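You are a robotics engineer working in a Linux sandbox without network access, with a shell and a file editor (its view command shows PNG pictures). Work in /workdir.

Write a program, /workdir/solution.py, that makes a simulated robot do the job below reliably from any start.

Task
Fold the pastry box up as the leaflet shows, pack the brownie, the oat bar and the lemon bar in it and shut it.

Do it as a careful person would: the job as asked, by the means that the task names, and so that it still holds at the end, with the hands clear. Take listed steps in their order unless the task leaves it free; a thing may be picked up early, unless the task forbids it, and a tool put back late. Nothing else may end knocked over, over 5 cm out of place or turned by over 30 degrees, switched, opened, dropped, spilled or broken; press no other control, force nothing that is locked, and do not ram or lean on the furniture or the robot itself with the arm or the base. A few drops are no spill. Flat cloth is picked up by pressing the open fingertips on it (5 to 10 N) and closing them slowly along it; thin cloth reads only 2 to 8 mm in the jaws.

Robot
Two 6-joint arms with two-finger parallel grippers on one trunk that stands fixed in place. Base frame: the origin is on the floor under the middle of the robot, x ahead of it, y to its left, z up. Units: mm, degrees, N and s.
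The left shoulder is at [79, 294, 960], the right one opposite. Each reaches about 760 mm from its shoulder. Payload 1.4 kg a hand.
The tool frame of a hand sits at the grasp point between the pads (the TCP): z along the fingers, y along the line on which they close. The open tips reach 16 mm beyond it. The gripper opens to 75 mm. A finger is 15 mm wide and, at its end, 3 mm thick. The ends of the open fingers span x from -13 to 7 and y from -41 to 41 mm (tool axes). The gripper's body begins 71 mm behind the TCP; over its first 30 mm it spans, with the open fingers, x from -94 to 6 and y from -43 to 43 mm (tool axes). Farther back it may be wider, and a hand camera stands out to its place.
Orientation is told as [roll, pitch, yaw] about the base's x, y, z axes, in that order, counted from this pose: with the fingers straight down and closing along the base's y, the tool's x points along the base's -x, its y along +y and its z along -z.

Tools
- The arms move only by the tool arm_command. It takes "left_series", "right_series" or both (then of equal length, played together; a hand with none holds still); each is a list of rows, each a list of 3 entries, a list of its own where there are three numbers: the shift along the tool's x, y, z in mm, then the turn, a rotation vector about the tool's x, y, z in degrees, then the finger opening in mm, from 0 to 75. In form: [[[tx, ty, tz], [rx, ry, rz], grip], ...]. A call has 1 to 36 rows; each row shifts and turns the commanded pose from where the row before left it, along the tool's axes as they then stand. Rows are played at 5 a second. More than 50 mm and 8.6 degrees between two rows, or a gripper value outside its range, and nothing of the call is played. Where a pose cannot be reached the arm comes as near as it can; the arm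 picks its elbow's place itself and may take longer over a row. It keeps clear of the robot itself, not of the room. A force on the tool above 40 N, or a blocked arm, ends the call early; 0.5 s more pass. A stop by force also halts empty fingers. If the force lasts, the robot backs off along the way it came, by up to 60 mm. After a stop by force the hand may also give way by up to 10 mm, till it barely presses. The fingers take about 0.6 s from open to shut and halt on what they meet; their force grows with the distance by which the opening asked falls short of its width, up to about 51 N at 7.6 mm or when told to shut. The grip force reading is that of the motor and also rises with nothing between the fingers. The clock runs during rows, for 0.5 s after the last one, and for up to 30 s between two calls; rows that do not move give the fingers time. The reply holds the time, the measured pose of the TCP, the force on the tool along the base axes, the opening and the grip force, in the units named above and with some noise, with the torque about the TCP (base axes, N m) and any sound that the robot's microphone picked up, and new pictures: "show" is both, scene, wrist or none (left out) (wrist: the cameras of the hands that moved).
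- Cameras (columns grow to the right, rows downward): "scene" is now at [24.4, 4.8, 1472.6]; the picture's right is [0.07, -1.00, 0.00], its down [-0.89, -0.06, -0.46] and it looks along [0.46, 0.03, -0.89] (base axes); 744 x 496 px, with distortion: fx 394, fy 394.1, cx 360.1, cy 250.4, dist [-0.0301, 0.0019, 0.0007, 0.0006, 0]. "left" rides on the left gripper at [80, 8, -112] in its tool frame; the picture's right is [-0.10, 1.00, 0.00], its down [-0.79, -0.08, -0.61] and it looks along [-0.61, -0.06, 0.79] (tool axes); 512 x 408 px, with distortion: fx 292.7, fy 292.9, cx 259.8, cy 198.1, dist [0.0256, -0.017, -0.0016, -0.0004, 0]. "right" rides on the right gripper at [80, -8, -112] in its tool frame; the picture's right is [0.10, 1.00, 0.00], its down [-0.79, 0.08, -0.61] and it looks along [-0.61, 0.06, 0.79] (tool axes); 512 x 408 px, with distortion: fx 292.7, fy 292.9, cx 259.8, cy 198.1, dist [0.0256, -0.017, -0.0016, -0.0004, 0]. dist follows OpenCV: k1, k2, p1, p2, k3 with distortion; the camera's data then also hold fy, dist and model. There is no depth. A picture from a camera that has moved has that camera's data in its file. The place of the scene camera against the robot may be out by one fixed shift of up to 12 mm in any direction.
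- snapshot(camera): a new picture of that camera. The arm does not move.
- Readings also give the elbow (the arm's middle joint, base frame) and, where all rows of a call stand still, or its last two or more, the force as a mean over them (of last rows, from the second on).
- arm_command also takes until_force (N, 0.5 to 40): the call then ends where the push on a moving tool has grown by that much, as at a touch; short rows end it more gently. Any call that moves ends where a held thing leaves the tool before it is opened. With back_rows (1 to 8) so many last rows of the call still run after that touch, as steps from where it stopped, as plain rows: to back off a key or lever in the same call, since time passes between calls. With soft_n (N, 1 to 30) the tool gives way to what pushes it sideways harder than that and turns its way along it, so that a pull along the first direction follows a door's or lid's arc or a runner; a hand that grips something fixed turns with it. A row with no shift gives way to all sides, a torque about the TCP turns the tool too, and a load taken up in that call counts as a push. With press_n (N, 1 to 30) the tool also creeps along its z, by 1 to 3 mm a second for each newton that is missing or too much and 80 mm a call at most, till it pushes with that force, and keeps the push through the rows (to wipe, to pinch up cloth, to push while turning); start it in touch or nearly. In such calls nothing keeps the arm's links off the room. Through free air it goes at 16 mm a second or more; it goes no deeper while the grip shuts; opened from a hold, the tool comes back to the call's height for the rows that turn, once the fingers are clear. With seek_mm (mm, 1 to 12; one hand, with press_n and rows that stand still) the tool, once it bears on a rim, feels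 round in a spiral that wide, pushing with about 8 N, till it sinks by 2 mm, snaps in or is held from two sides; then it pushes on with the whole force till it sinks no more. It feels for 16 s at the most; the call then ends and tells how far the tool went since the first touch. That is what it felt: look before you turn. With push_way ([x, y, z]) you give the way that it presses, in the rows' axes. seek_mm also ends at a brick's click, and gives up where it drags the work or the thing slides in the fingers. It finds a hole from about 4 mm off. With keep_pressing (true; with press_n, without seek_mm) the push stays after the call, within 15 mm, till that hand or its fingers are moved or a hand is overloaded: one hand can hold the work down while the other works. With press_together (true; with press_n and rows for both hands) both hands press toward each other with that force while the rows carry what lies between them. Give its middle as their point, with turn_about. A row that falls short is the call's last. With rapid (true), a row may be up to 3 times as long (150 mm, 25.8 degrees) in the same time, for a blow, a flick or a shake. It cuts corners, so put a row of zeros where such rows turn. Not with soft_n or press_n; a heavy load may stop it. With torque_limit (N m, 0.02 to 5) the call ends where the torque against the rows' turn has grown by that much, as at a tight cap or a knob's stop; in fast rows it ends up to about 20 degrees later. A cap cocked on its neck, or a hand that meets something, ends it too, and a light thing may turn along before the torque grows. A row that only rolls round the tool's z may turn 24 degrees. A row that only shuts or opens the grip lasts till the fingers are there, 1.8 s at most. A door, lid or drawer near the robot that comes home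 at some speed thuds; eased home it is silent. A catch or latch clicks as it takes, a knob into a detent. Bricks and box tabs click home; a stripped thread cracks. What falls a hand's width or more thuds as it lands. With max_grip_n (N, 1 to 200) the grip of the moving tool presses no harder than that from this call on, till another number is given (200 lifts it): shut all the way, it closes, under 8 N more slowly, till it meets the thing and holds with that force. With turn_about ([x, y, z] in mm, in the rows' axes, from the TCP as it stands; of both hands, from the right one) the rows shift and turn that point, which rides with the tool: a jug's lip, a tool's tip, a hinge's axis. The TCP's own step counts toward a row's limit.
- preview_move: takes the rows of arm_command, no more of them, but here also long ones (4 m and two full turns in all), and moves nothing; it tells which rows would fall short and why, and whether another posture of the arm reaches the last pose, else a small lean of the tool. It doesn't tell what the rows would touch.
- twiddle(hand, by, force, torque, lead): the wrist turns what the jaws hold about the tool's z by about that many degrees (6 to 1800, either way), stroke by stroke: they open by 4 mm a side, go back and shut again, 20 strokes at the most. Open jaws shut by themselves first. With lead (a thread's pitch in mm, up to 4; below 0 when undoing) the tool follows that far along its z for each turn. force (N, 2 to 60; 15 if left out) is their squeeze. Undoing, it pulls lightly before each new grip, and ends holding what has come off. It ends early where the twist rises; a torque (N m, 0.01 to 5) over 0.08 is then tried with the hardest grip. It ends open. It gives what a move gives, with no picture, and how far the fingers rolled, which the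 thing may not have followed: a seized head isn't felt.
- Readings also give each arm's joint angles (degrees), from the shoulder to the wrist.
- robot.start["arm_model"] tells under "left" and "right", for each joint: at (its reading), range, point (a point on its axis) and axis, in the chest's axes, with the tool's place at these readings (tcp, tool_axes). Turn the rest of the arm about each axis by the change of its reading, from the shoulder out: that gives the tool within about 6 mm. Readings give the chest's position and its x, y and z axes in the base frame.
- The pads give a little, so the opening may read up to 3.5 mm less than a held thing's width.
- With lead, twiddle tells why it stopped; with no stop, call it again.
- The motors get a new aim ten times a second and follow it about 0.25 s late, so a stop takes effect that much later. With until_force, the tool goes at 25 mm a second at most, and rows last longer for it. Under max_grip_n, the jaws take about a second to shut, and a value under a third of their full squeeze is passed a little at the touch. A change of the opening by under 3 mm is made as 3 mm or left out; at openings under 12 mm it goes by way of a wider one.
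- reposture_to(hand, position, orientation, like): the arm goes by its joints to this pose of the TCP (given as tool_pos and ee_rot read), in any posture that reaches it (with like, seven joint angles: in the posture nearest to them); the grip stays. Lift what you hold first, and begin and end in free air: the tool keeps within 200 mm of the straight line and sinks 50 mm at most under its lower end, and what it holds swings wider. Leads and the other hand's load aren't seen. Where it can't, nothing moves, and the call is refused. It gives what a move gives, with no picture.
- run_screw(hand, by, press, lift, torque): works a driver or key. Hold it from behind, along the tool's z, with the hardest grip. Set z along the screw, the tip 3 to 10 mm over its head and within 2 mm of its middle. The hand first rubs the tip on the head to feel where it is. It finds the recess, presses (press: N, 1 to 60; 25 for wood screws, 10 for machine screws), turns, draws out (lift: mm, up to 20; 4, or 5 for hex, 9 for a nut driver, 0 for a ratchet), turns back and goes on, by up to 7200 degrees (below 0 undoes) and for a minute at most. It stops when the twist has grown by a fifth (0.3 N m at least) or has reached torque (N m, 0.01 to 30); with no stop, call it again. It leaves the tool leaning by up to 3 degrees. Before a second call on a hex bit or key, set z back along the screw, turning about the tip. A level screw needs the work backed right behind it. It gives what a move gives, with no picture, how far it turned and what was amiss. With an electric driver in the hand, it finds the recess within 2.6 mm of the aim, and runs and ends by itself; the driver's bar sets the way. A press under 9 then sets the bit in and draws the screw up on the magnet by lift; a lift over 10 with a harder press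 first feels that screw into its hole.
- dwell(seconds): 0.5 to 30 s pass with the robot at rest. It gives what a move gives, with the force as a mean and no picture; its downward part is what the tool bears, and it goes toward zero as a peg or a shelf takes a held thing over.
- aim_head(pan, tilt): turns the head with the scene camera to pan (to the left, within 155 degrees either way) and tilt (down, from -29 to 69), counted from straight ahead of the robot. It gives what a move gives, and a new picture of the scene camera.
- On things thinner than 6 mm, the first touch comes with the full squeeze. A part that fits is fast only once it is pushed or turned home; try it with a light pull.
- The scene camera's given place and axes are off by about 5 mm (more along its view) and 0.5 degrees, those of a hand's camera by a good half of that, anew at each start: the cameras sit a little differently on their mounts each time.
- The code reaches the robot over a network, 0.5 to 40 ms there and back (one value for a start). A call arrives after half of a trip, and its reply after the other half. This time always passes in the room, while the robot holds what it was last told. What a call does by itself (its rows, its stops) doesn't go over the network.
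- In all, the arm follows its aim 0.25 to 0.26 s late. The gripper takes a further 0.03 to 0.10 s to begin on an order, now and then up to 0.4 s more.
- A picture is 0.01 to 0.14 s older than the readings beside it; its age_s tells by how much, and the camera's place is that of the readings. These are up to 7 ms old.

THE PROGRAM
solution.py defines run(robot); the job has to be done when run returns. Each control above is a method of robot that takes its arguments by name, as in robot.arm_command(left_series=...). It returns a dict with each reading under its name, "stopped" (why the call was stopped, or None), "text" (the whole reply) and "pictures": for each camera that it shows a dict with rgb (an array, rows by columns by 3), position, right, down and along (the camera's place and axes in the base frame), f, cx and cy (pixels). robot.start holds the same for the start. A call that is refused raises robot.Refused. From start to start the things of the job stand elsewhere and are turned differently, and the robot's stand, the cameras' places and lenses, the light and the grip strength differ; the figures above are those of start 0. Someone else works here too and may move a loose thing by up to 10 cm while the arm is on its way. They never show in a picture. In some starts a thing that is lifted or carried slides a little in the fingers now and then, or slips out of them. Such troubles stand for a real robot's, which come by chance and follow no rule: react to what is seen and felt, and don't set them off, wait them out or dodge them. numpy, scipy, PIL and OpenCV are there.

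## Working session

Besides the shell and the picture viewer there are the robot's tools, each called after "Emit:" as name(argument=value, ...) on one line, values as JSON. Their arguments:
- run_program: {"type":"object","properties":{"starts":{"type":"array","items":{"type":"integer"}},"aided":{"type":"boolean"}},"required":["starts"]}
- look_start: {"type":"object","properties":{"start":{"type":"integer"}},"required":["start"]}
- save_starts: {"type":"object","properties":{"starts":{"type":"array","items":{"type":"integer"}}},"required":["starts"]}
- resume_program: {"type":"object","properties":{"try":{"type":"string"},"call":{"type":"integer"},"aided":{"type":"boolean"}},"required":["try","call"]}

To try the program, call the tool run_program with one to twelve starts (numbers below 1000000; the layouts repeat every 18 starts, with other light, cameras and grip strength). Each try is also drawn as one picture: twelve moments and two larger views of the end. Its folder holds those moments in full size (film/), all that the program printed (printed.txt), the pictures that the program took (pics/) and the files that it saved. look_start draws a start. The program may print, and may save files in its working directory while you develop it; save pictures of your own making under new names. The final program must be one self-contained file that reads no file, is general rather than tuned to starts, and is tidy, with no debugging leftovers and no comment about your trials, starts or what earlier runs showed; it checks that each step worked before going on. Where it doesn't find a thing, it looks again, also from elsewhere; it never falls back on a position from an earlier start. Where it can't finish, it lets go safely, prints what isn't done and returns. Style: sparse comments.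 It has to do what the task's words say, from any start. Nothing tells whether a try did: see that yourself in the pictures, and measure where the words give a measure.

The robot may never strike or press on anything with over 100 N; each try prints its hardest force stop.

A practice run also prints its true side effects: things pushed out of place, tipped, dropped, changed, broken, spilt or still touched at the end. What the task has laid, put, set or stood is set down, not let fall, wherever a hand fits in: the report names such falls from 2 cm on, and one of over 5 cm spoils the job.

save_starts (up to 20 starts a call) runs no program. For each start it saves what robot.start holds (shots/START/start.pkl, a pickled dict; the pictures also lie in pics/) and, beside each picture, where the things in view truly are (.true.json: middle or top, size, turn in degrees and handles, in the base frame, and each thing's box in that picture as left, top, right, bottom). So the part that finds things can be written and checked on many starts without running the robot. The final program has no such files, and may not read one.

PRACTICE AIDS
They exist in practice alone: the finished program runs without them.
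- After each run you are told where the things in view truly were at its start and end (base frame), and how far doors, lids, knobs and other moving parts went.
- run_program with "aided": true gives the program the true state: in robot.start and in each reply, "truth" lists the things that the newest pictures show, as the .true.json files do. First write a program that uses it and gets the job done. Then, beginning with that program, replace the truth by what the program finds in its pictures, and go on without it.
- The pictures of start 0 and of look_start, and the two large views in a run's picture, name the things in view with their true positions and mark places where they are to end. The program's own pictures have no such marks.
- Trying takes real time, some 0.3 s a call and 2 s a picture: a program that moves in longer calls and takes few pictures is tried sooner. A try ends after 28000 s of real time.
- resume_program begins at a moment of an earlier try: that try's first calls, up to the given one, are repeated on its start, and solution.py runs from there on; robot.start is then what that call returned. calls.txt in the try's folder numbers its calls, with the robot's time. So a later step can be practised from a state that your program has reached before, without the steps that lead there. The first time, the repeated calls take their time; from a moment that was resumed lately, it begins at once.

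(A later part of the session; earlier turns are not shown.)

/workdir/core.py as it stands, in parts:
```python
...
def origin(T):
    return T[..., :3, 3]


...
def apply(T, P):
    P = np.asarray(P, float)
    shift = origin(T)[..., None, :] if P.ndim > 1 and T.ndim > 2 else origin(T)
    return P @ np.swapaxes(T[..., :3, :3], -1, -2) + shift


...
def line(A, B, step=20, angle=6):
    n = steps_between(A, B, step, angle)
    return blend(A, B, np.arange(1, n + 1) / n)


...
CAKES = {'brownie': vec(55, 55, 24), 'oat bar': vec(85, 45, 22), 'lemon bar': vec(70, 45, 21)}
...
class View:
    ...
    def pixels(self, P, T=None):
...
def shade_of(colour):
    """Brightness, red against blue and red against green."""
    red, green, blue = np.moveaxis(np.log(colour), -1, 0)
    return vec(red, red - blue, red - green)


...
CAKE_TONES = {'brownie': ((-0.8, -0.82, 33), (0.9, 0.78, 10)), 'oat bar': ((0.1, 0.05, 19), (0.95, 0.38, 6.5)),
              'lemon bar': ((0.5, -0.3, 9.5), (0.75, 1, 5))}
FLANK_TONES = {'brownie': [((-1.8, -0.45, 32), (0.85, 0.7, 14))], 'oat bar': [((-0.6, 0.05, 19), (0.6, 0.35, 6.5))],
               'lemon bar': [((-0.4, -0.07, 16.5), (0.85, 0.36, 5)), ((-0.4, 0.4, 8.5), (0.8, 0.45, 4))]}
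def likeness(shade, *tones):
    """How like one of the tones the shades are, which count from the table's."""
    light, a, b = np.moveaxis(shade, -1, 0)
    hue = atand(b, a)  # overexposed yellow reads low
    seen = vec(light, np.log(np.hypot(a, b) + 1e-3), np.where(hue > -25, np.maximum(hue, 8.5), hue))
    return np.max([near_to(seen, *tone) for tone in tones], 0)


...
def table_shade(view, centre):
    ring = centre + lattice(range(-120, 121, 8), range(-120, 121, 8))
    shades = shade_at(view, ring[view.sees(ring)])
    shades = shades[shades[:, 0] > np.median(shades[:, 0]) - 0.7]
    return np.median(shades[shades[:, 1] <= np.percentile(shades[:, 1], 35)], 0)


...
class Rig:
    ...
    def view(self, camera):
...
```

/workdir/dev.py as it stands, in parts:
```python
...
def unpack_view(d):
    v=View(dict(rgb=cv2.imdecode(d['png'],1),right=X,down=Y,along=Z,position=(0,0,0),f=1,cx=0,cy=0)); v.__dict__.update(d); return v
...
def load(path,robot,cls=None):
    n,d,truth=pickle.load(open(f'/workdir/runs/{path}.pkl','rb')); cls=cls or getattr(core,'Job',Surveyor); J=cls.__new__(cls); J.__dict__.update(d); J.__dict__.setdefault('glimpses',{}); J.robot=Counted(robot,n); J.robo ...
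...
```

```bash
cd /workdir; for d in runs/123_start*; do echo "== ${d#runs/} $(grep -c 'ALL DONE' $d/full.txt)"; grep -h "TROUBLE\|CRASH\|GAVE" $d/full.txt | cut -c1-110; grep -h closing $d/full.txt | awk '{printf "%s/%s ",$4,$5}'; echo; done; cut -c1-200 runs/123_start1019/full.txt | tail -70
```

```text
== 123_start1013 1
[467] TROUBLE found no free way
[476] TROUBLE found no free way
[489] TROUBLE stopped in row 3 (right hand): the force on the tool passed its limit at 48 N (the readings are 
[507] TROUBLE stopped in row 5 (right hand): the force on the tool passed its limit at 42 N (the readings are 
5.0/4.3 4.9/4.3 5.0/4.3 
== 123_start1015 1
[458] TROUBLE stopped in row 1 (left hand): the force on the tool passed its limit at 40 N (the readings are f
3.2/2.5 3.4/2.5 2.4/2.5 
== 123_start1019 0
[74] TROUBLE cannot get hold of the lemon bar
[83] TROUBLE cannot get hold of the lemon bar
[92] TROUBLE cannot get hold of the lemon bar
[101] TROUBLE cannot get hold of the lemon bar
[146] TROUBLE the lemon bar has been moved
[150] TROUBLE the lemon bar has been moved
GAVE UP enough

== 123_start1020 1
[56] TROUBLE the lemon bar has been moved
0.9/-0.6 0.9/-0.6 0.7/-0.6 
== 123_start1022 1
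-0.6/-1.1 -0.6/-1.1 -0.6/-1.1 
== 123_start1023 1
1.5/0.5 0.9/0.5 1.7/0.5 
== 123_start1024 1
[536] TROUBLE could not move the box into reach
0.6/-1.0 0.4/-1.0 -0.1/-1.0 
== 123_start1025 1
-0.8/-1.7 -1.3/-1.7 -1.0/-1.7 
== 123_start1027 1
[132] TROUBLE stopped in row 2 (left hand): the force on the tool passed its limit at 48 N (the readings are f
[347] TROUBLE stopped in row 2 (left hand): the force on the tool passed its limit at 40 N (the readings are f
[613] TROUBLE stopped in row 1 (left hand): the force on the tool passed its limit at 40 N (the readings are f
3.5/3.3 3.6/3.3 4.3/3.3 
== 123_start1028 1
[134] TROUBLE the lemon bar has been moved
[324] TROUBLE found no free way
[564] TROUBLE could not move the box into reach
2.8/1.8 2.6/1.8 2.8/1.8 
== 123_start1031 1
0.0/-2.6 -0.9/-2.6 -0.7/-2.6 
== 123_start1033 1
[60] TROUBLE stopped in row 3 (right hand): the held thing left the tool; the commanded pose is now the measur
[78] TROUBLE stopped in row 13 (right hand): the force on the tool passed its limit at 40 N (the readings are 
[289] TROUBLE stopped in row 2 (left hand): the force on the tool passed its limit at 40 N (the readings are f
2.5/2.8 2.6/2.8 2.4/2.8 
[59] gripped 44.9 6.1
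[64] lowered 44.9
[66] carry lemon bar left (717.1 152.7 0 y71.1) (636.8 159.8 0 y134.0) [ 0.  11.5  9. ] 55.0
[68] close lemon bar (723.7 145.5 0 y89.7) [ 6.6 -7.2  0. ] 0.7 1.0 true [715. 154.] 72.0
[68] carry lemon bar left (723.7 145.5 0 y89.7) (636.8 159.8 0 y134.0) [0.  8.5 5. ] 50.0
[70] close lemon bar (721.4 153.8 0 y68.7) [-2.3  8.3  0. ] 0.7 1.0 true [715. 154.] 72.0
[70] carry lemon bar left (721.4 153.8 0 y68.7) (636.8 159.8 0 y134.0) [ 0.  16.5 12.5] 57.0
[72] close lemon bar (725.7 146.4 0 y89.2) [ 4.2 -7.4  0. ] 0.7 1.0 true [715. 154.] 72.0
[72] carry lemon bar left (725.7 146.4 0 y89.2) (636.8 159.8 0 y134.0) [0.  8.5 5. ] 50.0
[74] close lemon bar (722.6 149.9 0 y65.5) [-3.   3.5  0. ] 0.7 1.0 true [715. 154.] 72.0
[74] TROUBLE cannot get hold of the lemon bar
[75] observe (323.6 160.7 0 y47.0) 158/184 err [-2.4 -0.3  0. ]
[75] carry lemon bar left (722.6 149.9 0 y65.5) (636.8 159.8 0 y134.0) [ 0.  16.5 12.5] 57.0
[77] close lemon bar (724.2 144.9 0 y87.4) [ 1.6 -5.   0. ] 0.7 1.0 true [715. 154.] 72.0
[77] carry lemon bar left (724.2 144.9 0 y87.4) (636.8 159.8 0 y134.0) [0.  8.5 5. ] 50.0
[79] close lemon bar (722.3 150.5 0 y66.3) [-1.9  5.6  0. ] 0.7 1.0 true [715. 154.] 72.0
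[79] carry lemon bar left (722.3 150.5 0 y66.3) (636.8 159.8 0 y134.0) [ 0.  16.5 12.5] 57.0
[81] close lemon bar (726.1 144.7 0 y86.9) [ 3.7 -5.8  0. ] 0.7 1.0 true [715. 154.] 72.0
[81] carry lemon bar left (726.1 144.7 0 y86.9) (636.8 159.8 0 y134.0) [0.  8.5 5. ] 50.0
[83] close lemon bar (723.0 149.7 0 y65.2) [-3.1  5.   0. ] 0.7 1.0 true [715. 154.] 72.0
[83] TROUBLE cannot get hold of the lemon bar
[84] observe (323.6 160.6 0 y47.0) 159/185 err [-2.4 -0.4  0. ]
[84] carry lemon bar left (723.0 149.7 0 y65.2) (636.8 159.8 0 y134.0) [ 0.  16.5 12.5] 57.0
[86] close lemon bar (725.5 145.3 0 y89.7) [ 2.5 -4.3  0. ] 0.7 1.0 true [715. 154.] 72.0
[86] carry lemon bar left (725.5 145.3 0 y89.7) (636.8 159.8 0 y134.0) [0.  8.5 5. ] 50.0
[88] close lemon bar (722.7 151.9 0 y67.3) [-2.8  6.5  0. ] 0.7 1.0 true [715. 154.] 72.0
[88] carry lemon bar left (722.7 151.9 0 y67.3) (636.8 159.8 0 y134.0) [ 0.  16.5 12.5] 57.0
[90] close lemon bar (723.7 147.5 0 y85.3) [ 1.1 -4.4  0. ] 0.7 1.0 true [715. 154.] 72.0
[90] carry lemon bar left (723.7 147.5 0 y85.3) (636.8 159.8 0 y134.0) [ 0.  11.5  9. ] 55.0
[92] close lemon bar (725.0 155.8 0 y111.6) [1.2 8.3 0. ] 0.7 1.0 true [715. 154.] 72.0
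[92] TROUBLE cannot get hold of the lemon bar
[93] observe (323.6 160.7 0 y47.0) 172/198 err [-2.4 -0.3  0. ]
[93] carry lemon bar left (725.0 155.8 0 y111.6) (636.8 159.8 0 y134.0) [ 0.  11.5  9. ] 55.0
[95] close lemon bar (717.3 154.1 0 y70.9) [-7.7 -1.7  0. ] 0.8 1.0 true [715. 154.] 72.0
[95] carry lemon bar left (717.3 154.1 0 y70.9) (636.8 159.8 0 y134.0) [ 0.  11.5  9. ] 55.0
[97] close lemon bar (725.8 147.1 0 y94.0) [ 8.6 -7.   0. ] 0.7 1.0 true [715. 154.] 72.0
[97] carry lemon bar left (725.8 147.1 0 y94.0) (636.8 159.8 0 y134.0) [0.  8.5 5. ] 50.0
[99] close lemon bar (720.2 154.4 0 y70.7) [-5.7  7.3  0. ] 0.8 1.0 true [715. 154.] 72.0
[99] carry lemon bar left (720.2 154.4 0 y70.7) (636.8 159.8 0 y134.0) [ 0.  11.5  9. ] 55.0
[101] close lemon bar (725.0 147.7 0 y89.8) [ 4.8 -6.7  0. ] 0.7 1.0 true [715. 154.] 72.0
[101] TROUBLE cannot get hold of the lemon bar
[104] observe (323.5 160.7 0 y47.1) 210/234 err [-2.5 -0.3  0.1]
[104] carry lemon bar left (725.0 147.7 0 y89.8) (636.8 159.8 0 y134.0) [0.  8.5 5. ] 50.0
[106] close lemon bar (723.0 151.9 0 y62.4) [-2.   4.2  0. ] 0.7 1.0 true [715. 154.] 72.0
[106] carry oat bar left (617.8 41.3 0 y-16.0) (203.2 608.4 0 y-16.0) [0.5 0.  4.5] 33.0
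[108] close oat bar (615.8 41.7 0 y-18.0) [-2.1  0.4  0. ] 0.8 1.0 true [614.  45.] -16.0
[110] gripped 44.9 5.7
[113] lowered 44.9
[115] rake lemon bar left (723.0 151.9 0 y62.4) (690.0 179.6 0 y97.4) 2.5
[118] close lemon bar (715.6 148.1 0 y72.0) [-7.4 -3.8  0. ] 0.6 0.9 true [715. 154.] 72.0
[122] cake lemon bar (722.6 178.3 0 y79.0) 0.9 1.0 true [721. 179.] 80.0
[123] rake lemon bar left (722.6 178.3 0 y79.0) (700.5 188.3 0 y106.6) 1.1
[125] close lemon bar (722.4 173.5 0 y80.3) [-0.1 -4.8  0. ] 0.6 0.9 true [721. 179.] 80.0
[129] cake lemon bar (718.9 192.4 0 y79.1) 0.9 1.0 true [715. 194.] 81.0
[130] rake lemon bar left (718.9 192.4 0 y79.1) (697.1 199.1 0 y107.7) 0.2
[132] close lemon bar (717.7 189.8 0 y80.5) [-1.2 -2.7  0. ] 0.5 0.8 true [715. 194.] 81.0
[136] cake lemon bar (712.4 203.8 0 y-99.4) 0.9 1.0 true [709. 206.] 82.0
[137] rake lemon bar left (712.4 203.8 0 y-99.4) (640.7 232.3 0 y-52.4) -6.4
[139] close lemon bar (711.3 202.5 0 y-99.5) [-1.2 -1.4  0. ] 0.6 0.9 true [709. 206.] 82.0
[143] cake lemon bar (688.7 246.8 0 y33.9) 0.7 1.0 true [686. 256.] 62.0
[144] rake lemon bar left (688.7 246.8 0 y33.9) (644.6 243.5 0 y41.2) 6.2
[146] close lemon bar (694.1 247.3 0 y60.7) [5.4 0.5 0. ] 0.3 0.8 true [686. 256.] 62.0
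[146] TROUBLE the lemon bar has been moved
[148] observe (323.5 160.7 0 y47.1) 211/234 err [-2.5 -0.3  0.1]
[148] cake lemon bar (687.4 244.6 0 y37.0) 0.7 1.0 true [686. 256.] 62.0
[148] rake lemon bar left (687.4 244.6 0 y37.0) (643.3 240.7 0 y41.0) 7.1
[150] close lemon bar (692.0 247.4 0 y62.2) [4.6 2.8 0. ] 0.3 0.8 true [686. 256.] 62.0
[150] TROUBLE the lemon bar has been moved
GAVE UP enough
final {'front': 0, 'top': 0, 'inner': 0, 'back': 0, 'lid': 0, 'near side': 0, 'near front ear': 0, 'near back ear': 0, 'near wing': 0, 'far side': 0, 'far front ear': 0, 'far back ear': 0, 'far wing':
```

```bash
cd /workdir && sed -n '/^def cake_/,$p' src/e_find.py | head -5; sed -n '200,$p' src/e_find.py | sed -n '/CAKE\|cake/,$p'; cat src/d_view.py; ls runs/123_start1019/*.pkl | tr '\n' ' ' | sed 's/runs.123_start1019.//g'; ls *.py | tr '\n' ' '
```

```text
CAKE_TONES = {'brownie': ((-0.8, -0.82, 33), (0.9, 0.78, 10)), 'oat bar': ((0.1, 0.05, 19), (0.95, 0.38, 6.5)),
              'lemon bar': ((0.5, -0.3, 9.5), (0.75, 1, 5))}
FLANK_TONES = {'brownie': [((-1.8, -0.45, 32), (0.85, 0.7, 14))], 'oat bar': [((-0.6, 0.05, 19), (0.6, 0.35, 6.5))],
               'lemon bar': [((-0.4, -0.07, 16.5), (0.85, 0.36, 5)), ((-0.4, 0.4, 8.5), (0.8, 0.45, 4))]}


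def likeness(shade, *tones):
    """How like one of the tones the shades are, which count from the table's."""
    light, a, b = np.moveaxis(shade, -1, 0)
    hue = atand(b, a)  # overexposed yellow reads low
    seen = vec(light, np.log(np.hypot(a, b) + 1e-3), np.where(hue > -25, np.maximum(hue, 8.5), hue))
    return np.max([near_to(seen, *tone) for tone in tones], 0)


def shade_at(view, P):
    return shade_of(sample(cv2.blur(view.colour, (2 * round(view.slop + 0.1) - 1,) * 2), view.pixels(P)))


def table_shade(view, centre):
    ring = centre + lattice(range(-120, 121, 8), range(-120, 121, 8))
    shades = shade_at(view, ring[view.sees(ring)])
    shades = shades[shades[:, 0] > np.median(shades[:, 0]) - 0.7]
    return np.median(shades[shades[:, 1] <= np.percentile(shades[:, 1], 35)], 0)


def spot_cake(views, name, grey, allowed):
    """The place that is most like a cake among the allowed ones, and the view that shows it best."""
    plan = Plan(views, 0.7 * CAKES[name][2])
    like = likeness(plan.shade - grey, CAKE_TONES[name]) * plan.seen * allowed(plan.points)
    blob = cv2.blur(like, (9, 9)) - 0.7 * cv2.blur(like, (31, 31))
    centre = plan.points[np.unravel_index(blob.argmax(), blob.shape)]
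    view = max(views, key=lambda v: v.sees(centre + lattice((-35, 0, 35), (-35, 0, 35))).sum())
    return view, on_table(*centre[:2], 0)


def fit_cake(view, name, grey, guess, spread, behind):
    """Lays a cake's silhouette over its colour near the guess; behind tells which points the card hides.

    Gives the pose of its foot, how well the silhouette stands out, and the share of it that is in view.
    """
    half, eye = (CAKES[name] - (1, 1, 2)) / 2, origin(view.T)
    centre = apply(guess, Z * half[2])
    across = attitude(atand(*(centre - eye)[1::-1]), np.degrees(np.arccos(unit(eye - centre)[2])))
    P = apply(frame(centre) @ across, lattice(np.arange(-70, 71, 2), np.arange(-70, 71, 2)))
    P = P[norm(P - centre) < 71]
    ahead = P + (P - eye) * np.minimum((centre[2] - P[:, 2:]) / np.minimum(P[:, 2:] - eye[2], -1), 0)
    seen = view.sees(ahead) & ~behind(ahead)
    like = likeness(shade_at(view, P) - grey, CAKE_TONES[name], *FLANK_TONES[name])

    def pose(x):
        return guess @ move(x[..., 0], x[..., 1], 0) @ turn(Z, x[..., 2])

    def inside(x, half=half, middle=half[2]):
        block = inv(pose(x) @ up(middle + x[:, 3]))
        start = apply(block, eye)[:, None]
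        way = apply(block, P) - start + 1e-9
        a, b = (-half - start) / way, (half - start) / way
        return np.clip((np.maximum(a, b).min(-1) - np.minimum(a, b).max(-1)) * norm(way) / 4 + 0.5, 0, 1)

    def score(x):
        top = inside(x, half * (1, 1, 0) + 0.5 * Z, 2 * half[2] - 0.5)
        return inside(x) @ worth - gloss * top @ np.minimum(worth, 0) - ((x / spread) ** 2) @ (1, 1, 1, 4)

    # Seen from low down, the top mirrors the room and need not show its colour.
    gloss = np.interp(unit(eye - centre)[2], (0.35, 0.55), (0.9, 0))
    worth, spread = (like - 0.35) * seen, vec(*spread, 2.5)
    x, _ = search(score, np.zeros(4), spread, 60, 20)
    (fitted, guessed), wider = inside(np.array([x, 0 * x])), inside(x[None], half + (12, 12, 3))[0]
    fitted, guessed, ring = (area / (area.sum() + 1e-9) for area in (fitted, guessed, wider - fitted))
    return pose(x), (fitted - ring) @ (like * seen), max(fitted @ seen, guessed @ seen)
# ---------------------------------------------------------------- pictures

class View:
    """A picture with its lens. T is the camera's pose, good to slop pixels; arms may hide things."""

    def __init__(self, picture):
        self.rgb = np.asarray(picture['rgb'])
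        axes = np.array([picture['right'], picture['down'], picture['along']], float).T
        self.T = self.told = frame(picture['position'], Rotation.from_matrix(axes).as_matrix())
        self.K = np.array([[picture['f'], 0, picture['cx']],
                           [0, picture.get('fy', picture['f']), picture['cy']], [0, 0, 1]], float)
        self.D = np.array(picture.get('dist', np.zeros(5)), float)
        self.colour = cv2.GaussianBlur(self.rgb.astype(np.float32), (0, 0), 0.8) + 1
        self.red = np.ascontiguousarray(self.colour[..., 0])
        self.warm = self.red - self.colour[..., 2]
        self.tint = np.log(self.red / self.colour[..., 2])
        self.arms, self.read, self.slop = [], None, 1

    def pixels(self, P, T=None):
        Q = apply(inv(self.T if T is None else T), P)
        depth = np.maximum(Q[..., 2], 1e-3)
        x, y = np.clip(Q[..., 0] / depth, -1.6, 1.6), np.clip(Q[..., 1] / depth, -1.6, 1.6)
        r = x * x + y * y
        k1, k2, p1, p2, k3 = self.D
        f = 1 + r * (k1 + r * (k2 + r * k3))
        u = x * f + 2 * p1 * x * y + p2 * (r + 2 * x * x)
        v = y * f + p1 * (r + 2 * y * y) + 2 * p2 * x * y
        return vec(self.K[0, 0] * u + self.K[0, 2], self.K[1, 1] * v + self.K[1, 2])

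    def rays(self, uv, T=None):
        flat = cv2.undistortPoints(np.asarray(uv, float).reshape(-1, 1, 2), self.K, self.D).reshape(-1, 2)
        return unit(np.c_[flat, np.ones(len(flat))] @ (self.T if T is None else T)[:3, :3].T)

    def inside(self, uv, border=5):
        return ((uv > border) & (uv < np.array(self.rgb.shape[1::-1]) - 1 - border)).all(-1)

    def sees(self, P):
        """Which points lie in the picture and are not hidden by the robot."""
        eye = origin(self.T)
        hidden = CHEST.hides(eye, P, 10)
        for centres in self.arms:
            hidden = hidden | hidden_by(centres, eye, P)
        return self.inside(self.pixels(P)) & ~hidden


def hidden_by(centres, eye, P):
    radii = 1.05 * RADII + 4
    outside = norm(centres - eye) > radii + 15
    c, radii = centres[outside] - eye, radii[outside]
    along = unit(P - eye) @ c.T
    return ((norm(c) ** 2 - along ** 2 < radii ** 2) & (along > 0) & (along < norm(P - eye)[..., None] + radii)).any(-1)


def sample(image, uv):
    flat = np.asarray(uv, np.float32).reshape(-1, 2)
    padded = np.resize(flat, (len(flat) // 1000 + 1, 1000, 2))
    values = cv2.remap(image, padded, None, cv2.INTER_LINEAR, borderMode=cv2.BORDER_REPLICATE)
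    return values.reshape((-1,) + image.shape[2:])[:len(flat)].reshape(np.shape(uv)[:-1] + image.shape[2:])


class Plan:
    """The room at one height as the views show it from above; colours are logarithms."""
    CELL = 4.0

    def __init__(self, views, height=0):
        x, y = np.meshgrid(np.arange(-400, 1300, self.CELL), np.arange(-1000, 1300, self.CELL))
        self.points = vec(x, y, TABLE + height)
        self.seen, colour = np.zeros(x.shape, bool), np.ones(x.shape + (3,), np.float32)
        for view in views:
            new = ~self.seen & view.inside(view.pixels(self.points))
            new[new] = view.sees(self.points[new])
            colour[new] = sample(view.colour, view.pixels(self.points[new]))
            self.seen |= new
        self.shade = shade_of(colour)

    def cells(self, P):
        return (P[..., :2] - self.points[0, 0, :2]) / self.CELL

    def read(self, image, P):
        return sample(image.astype(np.float32), self.cells(P))


def shade_of(colour):
    """Brightness, red against blue and red against green."""
    red, green, blue = np.moveaxis(np.log(colour), -1, 0)
    return vec(red, red - blue, red - green)
ck0055.pkl ck0066.pkl ck0075.pkl ck0084.pkl ck0093.pkl ck0104.pkl ck0115.pkl ck0123.pkl ck0130.pkl ck0137.pkl ck0144.pkl ck0148.pkl close_0057.pkl close_0068.pkl close_0070.pkl close_0072.pkl close_0074.pkl close_0077.pkl close_0079.pkl close_0081.pkl close_0083.pkl close_0086.pkl close_0088.pkl close_0090.pkl close_0092.pkl close_0095.pkl close_0097.pkl close_0099.pkl close_0101.pkl close_0106.pkl close_0108.pkl close_0118.pkl close_0125.pkl close_0132.pkl close_0139.pkl close_0146.pkl close_0150.pkl log.pkl obs_0031.pkl obs_0054.pkl obs_0075.pkl obs_0084.pkl obs_0093.pkl obs_0104.pkl obs_0148.pkl build.py core.py cs.py cv.py dev.py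 devsol.py e1.py e2.py ed.py fake.py final.py lg.py mklay.py mont.py off.py ov.py pic.py pic2.py sl.py solution.py strip.py t1.py t2.py t3.py t4.py t5.py t6.py t7.py t8.py t9.py tips.py tr.py why.py z.py 
```

```bash
cd /workdir && cat src/h_cakes.py
```

```text
# ---------------------------------------------------------------- moving the cakes

# Pitch, the toe's height (the camera under the hand has to clear the table), its depth past the cake's end, and cost.
STANCES = np.array([(33, 5, 18, 16), (44, 5, 18, 17.5), (50, 5, 14, 18), (55, 9, 11, 19), (57, 12.5, 11, 22), (59, 16, 11, 25),
                    (57, 12.5, 6, 36), (59, 16, 6, 39)])


def grasps(name, rough):
    """Poses of a hand that holds a cake, in the cake's frame, and their costs.

    Pitch adds to the reach; rough grasps add more by taking the cake at its near end, askew or lengthwise.
    """
    def by_its_end(yaws, across, along, skews):
        stances = STANCES[STANCES[:, 1] < height - 7]
        yaw, stance, skew = combinations(yaws, range(len(stances)), skews).T
        pitch, low, depth, cost = stances[stance.astype(int)].T
        s, c = sind(abs(skew)), cosd(skew)
        x = depth + (across * s - along * c) / 2
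        y = np.sign(skew) * (across / c + 2 * x * s / c - along * s - across * c) / 4
        return turn(Z, yaw - skew) @ tip_at(vec(x, y, low), 0, pitch, point=TOE), cost + abs(skew) / 3

    length, width, height = CAKES[name]
    yaws = range(0, 360, 90 if length == width else 180)
    yaw, pitch = combinations(yaws, (0, 12, 24, 33, 41)).T
    found = [(turn(Z, yaw) @ tip_at(vec(0.35 * pitch - 11, 0, 4.5), 0, pitch, point=TOE), pitch / 8)]
    if rough:
        found.append(by_its_end(yaws, width, length, np.linspace(-1, 1, 5) * (18 if length == width else 28)))
    if rough and width < length < 72:
        poses, cost = by_its_end((90, 270), length, width, [0])
        found.append((poses, cost + 14))
    return [np.concatenate(column) for column in zip(*found)]


def squared(grip):
    """A grasp once the jaws have turned the cake square between them."""
    T = turn(Z, -wrap(yaw_of(grip), 90)) @ grip
    return T @ move(0, -(origin(T) * T[..., :3, 1]).sum(-1), 0)


def span(name, grip):
    return abs(squared(grip)[..., :3, 1]) @ CAKES[name]


def way_in(name, grip, rows=(4, 3, 3, 3)):
    """A path to a grasp: from above, or along the table where the cake hardly fits between the jaws."""
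    tight = (span(name, grip) > 65) | (abs(wrap(yaw_of(grip), 90)) > 5)
    above, low, behind = through([(35, 35, 24), (13, 4, 24), (4, 0, 18), (1, 0, 7), (0, 0, 0)], rows)
    along = low[:, None] * Z + behind[:, None] * unit(grip[..., None, :3, 0] * (1, 1, 0))
    return frame(np.where(tight[..., None, None], along, above[:, None] * Z)) @ grip[..., None, :, :]


def cake_points(name, T):
    return apply(T, combinations((-0.5, -0.17, 0.17, 0.5), (-0.5, 0, 0.5), (0.3, 1)) * CAKES[name])


def slots(name):
    """Places for a cake in the tray, clear of the lid's wings and flap, and their costs: corners are best."""
    x, y, yaw = combinations(np.linspace(-1, 1, 13), np.linspace(-1, 1, 13), (0, 90, 180, 270)).T
    play = (76, 74) - np.where(yaw[:, None] % 180 == 0, CAKES[name][:2], CAKES[name][1::-1]) / 2
    return move(x * play[:, 0], 6 + y * play[:, 1], CARD) @ turn(Z, yaw), ((1 - abs(vec(x, y))) * play).sum(1) / 3


def sweeps(side, name, cake):
    """Strokes with the flat of the shut fingers, where the cake goes once it lies flush with them, and their costs."""
    options = combinations((1, -1), range(-10, 46, 11), (15, 25, 35), (0, 15, 30, 45), (35, 50, 65, 90, 120))
    way, swivel, beyond, bend, length = options.T[..., None]
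    yaw = heading(side, origin(cake)) + way * (swivel + bend * np.linspace(0, 1, 16))
    along, ahead = vec(cosd(yaw), sind(yaw), 0), vec(-way * sind(yaw), way * cosd(yaw), 0)
    turned = yaw - yaw[:, :1] + wrap(yaw[:, :1] - yaw_of(cake), 90)
    R = turn(Z, yaw_of(cake) + turned)
    corners = cake_points(name, cake) - origin(cake)
    first = corners[(ahead[:, 0] @ corners.T).argmin(1), None]
    start = origin(cake) + beyond[..., None] * along[:, :1] + ((first * ahead[:, :1]).sum(-1, keepdims=True) - 9) * ahead[:, :1]
    steps = (cosd(22) * ahead - sind(22) * along) * length[..., None] / 15
    tips = start + np.cumsum(steps, 1) - steps[:, :1]
    centres = tips - (beyond[..., None] - 4) * along + abs(ahead[:, :1] @ R[:, 0, :3, :3]) @ CAKES[name][:, None] / 2 * ahead
    # Only the fingers' last 30 mm are low enough to push, and a cake turns by about a degree for each millimetre.
    doubt = (abs(beyond - (first * along[:, :1]).sum(-1) - 16) - 14).clip(0) + (abs(turned[:, -1:]) - 1.1 * (length - 9)).clip(0)
    return frame(tips + 6 * Z) @ attitude(yaw, 65) @ turn(Z, 90 * way) @ frame(-TOE), frame(centres) @ R, (length / 8 + doubt)[:, 0]


def footprint(P):
    """Points taken down onto the table and thinned out."""
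    return np.unique((P.reshape(-1, 3) * (1, 1, 0) / 10).round(), axis=0) * 10 + TABLE * Z


class Carrier(Surveyor):
    """Moves cakes out of the way and into the box."""

    def cake_room(self, name, T):
        """How far a cake at T keeps from the standing card and the other cakes."""
        card = surface(self.angles, 16)
        points = [apply(self.box, card[card[:, 2] > 8]), [(0, 0, 0)]]
        points += [cake_points(other, pose) for other, pose in self.all_cakes().items() if other != name]
        return cake_block(name, T).distance(np.vstack(points)).min(-1)

    def grasp_margins(self, side, name, T, grips, spare=75):
        """For each place of a cake and each grasp, how much room the hand has with its jaws so much wider than the cake."""
        poses = T[:, None, None] @ way_in(name, grips, 1)[:, (0, 1, 4), :]
        if T[0, 2, 3] > TABLE + 1:
            poses = up(vec(30, 12, 0)) @ poses
        opening = np.minimum(span(name, grips) + spare, 75)[:, None]
        return np.minimum(self.margin(side, poses, opening, self.box, self.angles, [name]).min(-1), 15)

    def best_move(self, name, targets, cost):
        """The hand and the grasp for taking a cake to one of the targets, and that target."""
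        parking = len(targets) and targets[0, 2, 3] < TABLE + 1
        grips, effort = grasps(name, rough=parking)
        effort = effort + self.whim(len(effort))
        room = np.minimum(1.5 * self.cake_room(name, targets) - 6, 15)
        best = np.argsort(cost - 1.5 * room + 1000 * (room <= 0))[:min(1200, (room > 0).sum())]
        targets, cost, room = targets[best], cost[best], room[best]
        moves = []
        for side in SIDE:
            pick = self.grasp_margins(side, name, self.cakes[name][None], grips)[0]
            for i in np.argsort(effort - pick + 1000 * (pick <= 0))[:min(8, (pick > 0).sum(), len(targets))]:
                margin = np.minimum(self.grasp_margins(side, name, targets, squared(grips[i:i + 1]), 12)[:, 0], room)
                score = np.where(margin > 5 * parking, 1.5 * margin + pick[i] - cost - effort[i], -np.inf)
                moves.append((score.max(), side, grips[i], targets[score.argmax()]))
        best = max(moves, key=lambda found: found[0], default=[-np.inf])
        return best[1:] if np.isfinite(best[0]) else None

    def free_places(self, name, reserved):
        """Other places on the table for a cake, and their distances from the box and from the reserved points."""
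        u, v, yaw = combinations(range(-456, 500, 24), range(55, 420, 24), range(0, 180, 30)).T
        T, now = self.table @ move(u, v, 0) @ turn(Z, yaw), self.cakes[name]
        other = (norm(origin(T) - origin(now)) > 25) | (abs(wrap(yaw_of(T) - yaw_of(now), 90)) > 20)
        T = T[other & (norm(origin(T) - (150, 0, TABLE)) < 620) & (self.room_gap(origin(T)[:, None] + 20 * Z, 0) > 50)]
        taken = footprint(np.vstack([reserved, apply(self.box, surface(self.angles))]))
        gap = np.concatenate([cake_block(name, part).distance(taken).min(-1) for part in np.array_split(T, 10)])
        T, gap = T[gap > 26], gap[gap > 26]
        return join(T, T @ turn(Z, 180)), np.tile(gap, 2)

    def park(self, name, reserved=np.zeros((0, 3)), onward=None):
        """Sets a cake down clear of the reserved points, where it is easy to take up and on to one of the onward places.

        A cake that can't be taken has its way cleared or is raked instead. Tells whether any of this could be done.
        """
        T, gap = self.free_places(name, reserved)
        grips, effort = (a[1::2] for a in grasps(name, False))
        handy = []
        for side in SIDE:
            margins = self.grasp_margins(side, name, T[:len(T) // 2], grips)
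            if onward is not None:
                margins = np.minimum(margins, self.grasp_margins(side, name, onward, grips, 12).max(0, initial=-60))
            handy.append((margins - effort).max(1))
        cost = norm(origin(T) - origin(self.cakes[name])) / 25 - np.minimum(gap, 110 if len(reserved) else 50) / 4
        cost += (100 - self.inland(origin(T))).clip(0) / 5 + 15 * CHEST.hides(origin(self.eye), origin(T), 20)
        cost -= np.tile(np.max(handy, 0).clip(-60), 2) * (0.5 if onward is None else 2)
        if self.carry(name, T, cost):
            return True
        centre, order = origin(self.cakes[name]), self.nearest_first()
        for fan in (0, 45):
            bearing, swivel, distance = combinations([heading(side, centre) for side in SIDE], np.linspace(-fan, fan, 11), range(60, 250, 20)).T
            lanes = centre - vec(distance * cosd(bearing + swivel), distance * sind(bearing + swivel), 0)
            for other in order[:order.index(name)]:
                if cake_block(other, self.cakes[other]).distance(lanes).min() < 18:
                    return self.park(other, np.vstack([reserved, lanes]))
            if self.rake(name):
                return True
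        return False

    def far_off(self, name):
        grips = self.cakes[name] @ grasps(name, False)[0]
        return max(self.margin(side, grips, 75, touch=[name]).max() for side in SIDE) < -15

    def nearest_first(self):
        return sorted(self.cakes, key=lambda name: norm(origin(self.cakes[name])[:2]))

    def pack(self, name):
        """Packs a cake or brings it nearer to that; tells whether it could."""
        places, cost = slots(name)
        places = self.box @ places
        if not self.carry(name, places, cost):
            return self.park(name, onward=places[self.cake_room(name, places) > 4])
        self.packed[name] = inv(self.box) @ self.cakes.pop(name)
        self.observe()
        return True

    def come_to(self, side, name, T, opening):
        """Takes a hand to T and finds the cake anew with its camera."""
        self.stand_aside(OTHER[side], avoid=self.hands[side].spheres(T, opening))
        self.fly(side, T, opening)
        view, before = self.look(side), self.cakes[name]
        self.greys[side] = table_shade(view, origin(before))
        cake, shown, seen = self.trace(view, name, self.greys[side], before, (8, 8, 30))
        self.note('close', name, cake, origin(cake) - origin(before), shown, seen, view)
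        if seen > 0.25:
            if shown < 0.4 * seen:
                self.lose(name)
                raise Moved(f'the {name} has been moved')
            self.cakes[name] = cake

    def strokes(self, name, cake):
        """The strokes that can be made at a cake there, best first: score, hand, path and where the cake goes."""
        grips, effort = grasps(name, True)
        card, found = apply(self.box, surface(self.angles, 16)), []

        def room(cakes):
            gaps = self.cake_room(name, cakes), cake_block(name, cakes).distance(card).min(-1)
            return np.min([*gaps, self.room_gap(origin(cakes)[..., None, :] + 20 * Z, 40), self.inland(origin(cakes)) - 45], 0)

        for side in SIDE:
            paths, cakes, cost = sweeps(side, name, cake)
            poses = join(up(30) @ paths[:, :1], paths[:, ::3], up(35) @ back_off(paths[:, -1:], 22))
            margin = self.margin(side, poses, 0, self.box, self.angles, [name]).min(1).clip(None, 10)
            for i in np.flatnonzero((margin > 1) & (cost < 30)):
                if room(cakes[i, 5::5]).min() > min(10, room(cake) - 4):
                    then = max((self.grasp_margins(hand, name, cakes[i, -1:], grips) - effort / 2).max() for hand in SIDE)
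                    found.append((margin[i] + then - cost[i], side, paths[i], cakes[i, -1]))
        return sorted(found, key=lambda stroke: -stroke[0])

    def rake(self, name):
        """Sweeps a cake that no hand can take to a better place; tells whether there was a way to."""
        strokes = self.strokes(name, self.cakes[name])[:10]
        if not strokes:
            return False
        scores = [stroke[0] for stroke in strokes]
        if scores[0] < -5:  # it takes a second stroke
            scores = [max([then[0] for then in self.strokes(name, cake)] + [score - 20]) for score, _, _, cake in strokes]
        score, side, path, cake = strokes[np.argmax(scores - self.whim(len(scores)))]
        self.note('rake', name, side, self.cakes[name], cake, score)
        before = origin(self.cakes[name])
        self.come_to(side, name, up(30) @ path[0], 0)
        shift = origin(self.cakes[name]) - before
        if norm(shift) < 14:
            path, self.busy[side] = frame(shift) @ path, None
            self.go(side, join(up(vec(20, 12, 6, 2)) @ path[0], path, path[-1]))
            self.cakes[name] = cake
            self.go(side, up(vec(0, 2, 10, 20, 35)) @ path[-1] @ move(vec(-4, -8, -10, -10, -10), 0, vec(0, -2, -8, -14, -22)))
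            del self.busy[side]
            self.lose(name)
            self.seek_cakes()
        return True

    def carry(self, name, targets, cost):
        """Takes a cake to the best of the targets; tells whether it could reach one."""
        for _ in range(4):
            found = self.best_move(name, targets, cost)
            if found is None:
                return False
            side, grip, target = found
            planned = self.cakes[name] @ grip
            self.note('carry', name, side, self.cakes[name], target, apply(grip, TOE), np.degrees(np.arccos(-grip[2, 2])))
            self.stand_aside(OTHER[side], avoid=self.hands[side].spheres(line(planned, up(60) @ target @ grip, 60, 30), 75))
            self.come_to(side, name, self.cakes[name] @ way_in(name, grip)[0], 75)
            T = self.cakes[name] @ grip
            if max(apart(T, planned)) < 12 and self.grasp_margins(side, name, self.cakes[name][None], grip[None]).min() > -3:
                break
        else:
            raise Failed(f'cannot get hold of the {name}')
        self.take_up(side, name, grip)
        self.set_down(target, wary=self.setbacks < 3)
        return True

    def take_up(self, side, name, grip):
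        T, self.busy[side] = self.cakes[name] @ grip, None
        self.go(side, self.cakes[name] @ way_in(name, grip))
        if (origin(self.pose(side)) - origin(T))[2] > 6:
            raise Failed(f'a finger has come down on the {name}')
        # The jaws overshoot their limit by a few newtons, and a soft cake keeps a dent from 7 N on.
        for attempt, limit in enumerate((4, 6) if name == HARD_CAKE else (2, 2, 2.5)):
            if attempt:
                self.go(side, T, [self.opening(side) + 10] * 2)
            self.go(side, T, [0] * 8, max_grip_n=limit)
            self.note('gripped', self.opening(side), self.squeeze(side))
            if self.squeeze(side) > 1.8 or self.opening(side) < 0.7 * span(name, grip):
                break
        self.load = side, name, squared(grip)
        self.check_hold()
        self.go(side, up(vec(3, 8, 14, 18)) @ T, carrying=True)
        self.check_hold()

    def look_below(self, target):
        """With a cake in the hand: raises if something near its target has been moved."""
        side, held, _ = self.load
        scene = self.make_sure(side)
        near = {name: T for name, T in self.cakes.items() if name != held and norm(origin(T) - origin(target)) < 170}
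        view = self.look(side) if near else None
        for name, T in near.items():
            if self.gone(scene, name, self.greys['scene'], T) or view.sees(origin(T)[None])[0] and self.gone(view, name, table_shade(view, origin(T)), T):
                self.lose(name)
                raise Moved(f'the {name} has been moved')

    def set_down(self, target, wary=False):
        side, name, grip = self.load
        lift = 70 if target[2, 3] > TABLE + 1 else 30
        self.fly(side, up(lift) @ target @ grip)
        self.check_hold()
        if wary:
            self.look_below(target)
        self.go(side, up(np.r_[np.arange(lift, 8, -8), 5, 2, 0, -1, -1]) @ target @ grip, carrying=True)
        self.note('lowered', self.opening(side))
        self.check_hold()
        self.set_grip(side, self.opening(side) + 14, 4)
        self.cakes[name], self.load = target, None
        self.go(side, up(np.linspace(4, max(lift, 35), 6)) @ target @ grip, max_grip_n=200)
        del self.busy[side]

    def holds_cake(self):
        side, name, grip = self.load
        return self.opening(side) > 0.7 * span(name, grip) and self.squeeze(side) > 0.5

    def check_hold(self):
        if not self.holds_cake():
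            raise Slipped(f'the {self.load[1]} is not in the hand')

    def load_margin(self, T):
        """How much room the carried cake has with the hand at T."""
        _, name, grip = self.load
        cake = T @ inv(grip)
        P = cake_points(name, cake)
        return 2 * np.min([self.cake_room(name, cake), self.room_gap(P, 0), CHEST.distance(P).min(-1), P[..., 2].min(-1) - TABLE - 11], 0)
```

```bash
cd /workdir && cat cv.py | head -40; cat cs.py | head -30; cat > z.py <<'E'
import dev,pickle,sys,glob
from core import *
from dev import unpack_view,fmt
def wire(im,view,name,T,col,sc,o):
    h=CAKES[name]; C=np.array([(x,y,z) for z in (0,1) for x,y in ((-.5,-.5),(.5,-.5),(.5,.5),(-.5,.5))])*h
    uv=((view.pixels(apply(T,C))-o+.5)*sc).astype(int)
    for a,b in [(i,(i+1)%4) for i in range(4)]+[(4+i,4+(i+1)%4) for i in range(4)]+[(i,i+4) for i in range(4)]: cv2.line(im,tuple(map(int,uv[a])),tuple(map(int,uv[b])),col,1)
rows=[]
for f in sys.argv[1:]:
    d=pickle.load(open(f'runs/{f}.pkl','rb')); v=unpack_view(d['view']); name=d['name']
    c=v.pixels(apply(d['found'],10*Z)).astype(int); o=np.clip(c-(80,70),0,(512-160,408-140)); sl=np.s_[o[1]:o[1]+140,o[0]:o[0]+160]
    grey=table_shade(v,origin(d['near']))
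    sh=shade_of(cv2.blur(v.colour,(2*round(v.slop+.1)-1,)*2))-grey
    like=likeness(sh,CAKE_TONES[name],*FLANK_TONES[name])
    a=cv2.resize(v.rgb[sl][...,::-1].copy(),None,fx=2.5,fy=2.5,interpolation=cv2.INTER_CUBIC); b=cv2.resize(np.repeat((like[sl]*255).astype(np.uint8)[...,None],3,2),None,fx=2.5,fy=2.5)
    wire(b,v,name,d['found'],(0,0,255),2.5,o); cv2.putText(a,f[-10:],(4,14),0,0.5,(0,255,255),1)
    rows.append(np.vstack([a,b])); print(f,grey.round(2).tolist())
cv2.imwrite('v/a.png',np.hstack(rows))
E
python3 z.py 123_start1019/close_00{68,70,92} 123_start1019/close_0146
```

```text
from dev import *
import glob,json
ims=[]
EDG=[(a,b) for a in range(8) for b in range(a) if bin(a^b).count('1')==1]
def draw(v,T,n,r,k,like=False,g=None):
    im=v.rgb[...,::-1].copy()
    if like: im=(likeness(shade_of(cv2.blur(v.colour,(5,5)))-g,CAKE_TONES[n],*FLANK_TONES[n])[...,None]*np.ones(3)*255).astype(np.uint8)
    u=v.pixels(origin(T)+10*Z).astype(int); im=np.pad(im,((300,300),(300,300),(0,0)))[u[1]+300-r:u[1]+300+r,u[0]+300-r:u[0]+300+r]
    im=cv2.resize(im,(k,k),interpolation=cv2.INTER_CUBIC)
    c=((v.pixels(apply(T,combinations((-.5,.5),(-.5,.5),(0,1))*CAKES[n]))-u+r+.5)*k/2/r).astype(int)
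    for a,b in EDG: cv2.line(im,tuple(c[a]),tuple(c[b]),(0,255,0),1)
    return im
if __name__=='__main__':
  for f in sorted(glob.glob(sys.argv[1]+'/close_*.pkl')+glob.glob(sys.argv[1]+'/still_*.pkl'),key=lambda f:(os.path.dirname(f),f[-8:])):
    d=pickle.load(open(f,'rb')); v=unpack_view(d['view']); n=d['name']; g=Carrier.table_shade(None,v,origin(d['near']))
    t=time.time(); T,a,b=fit_cake(v,n,g,d['near'],(8,8,25),lambda P:np.zeros(len(P),bool))
    print(f[5:],n,fmt(d['near']),'->',fmt(T),'%.2f %.2f'%(a,b),'old',fmt(d.get('found')),d.get('truth') and (d['truth']['centre'][:2],d['truth']['yaw']),'%.1fs'%(time.time()-t))
    ims+=[np.vstack([draw(v,T,n,90,190),draw(v,T,n,90,190,True,g)])]
  ims+=[0*ims[0]]*(-len(ims)%8)
  cv2.imwrite('v/a.png',np.vstack([np.hstack(ims[i:i+8]) for i in range(0,len(ims),8)]))
from dev import *
import glob,json
np.set_printoptions(precision=2)
rows={n:[] for n in CAKES}
def table_shade(view, centre):
    ring = centre + lattice(range(-120, 121, 8), range(-120, 121, 8))
    shades = shade_of(sample(view.colour, view.pixels(ring[view.sees(ring)])))
    shades = shades[shades[:, 0] > np.median(shades[:, 0]) - 0.7]
    return np.median(shades[shades[:, 1] <= np.percentile(shades[:, 1], 35)], 0)
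for s in list(range(18))+list(range(100,118)):
    r=pickle.load(open(f'shots/{s}/start.pkl','rb'))
    for cam in ('scene','left','right'):
        v=View(r['pictures'][cam])
        for t in json.load(open(f'shots/{s}/pics/000_{cam}.true.json'))['things']:
            if t['name'] in CAKES and 'box' in t:
                l,tp,rr,b=t['box']; n=t['name']
                if min(l,tp)<3 or rr>v.rgb.shape[1]-4 or b>v.rgb.shape[0]-4: continue
                c=np.array(t['centre']); T=on_table(*c[:2],t['yaw'])
                P=apply(T,lattice((-.2,0,.2),(-.2,0,.2),1)*CAKES[n]); uv=v.pixels(P)
                corners=v.pixels(apply(T,combinations((-.5,.5),(-.5,.5),(0,1))*CAKES[n]))
                lo,hi=corners.min(0),corners.max(0)
                if abs((hi-lo)-(rr-l,b-tp)).max()>0.15*(hi-lo).max(): continue
                uv+=(np.array([l+rr,tp+b])/2-(lo+hi)/2)
                g=table_shade(v,origin(T)); sh=np.median(shade_of(sample(v.colour,uv)),0)
                rows[n].append((s,cam,g,sh-g,np.median(sample(v.colour,uv),0)))
for n in CAKES:
    print(n,len(rows[n]))
    for r in rows[n]: print('  ',r[0],r[1],'grey',r[2],'d',r[3],r[4].round())
123_start1019/close_0068 [4.55, 0.22, 0.11]
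123_start1019/close_0070 [4.55, 0.23, 0.12]
123_start1019/close_0092 [4.52, 0.23, 0.12]
123_start1019/close_0146 [4.3, 0.2, 0.11]
```

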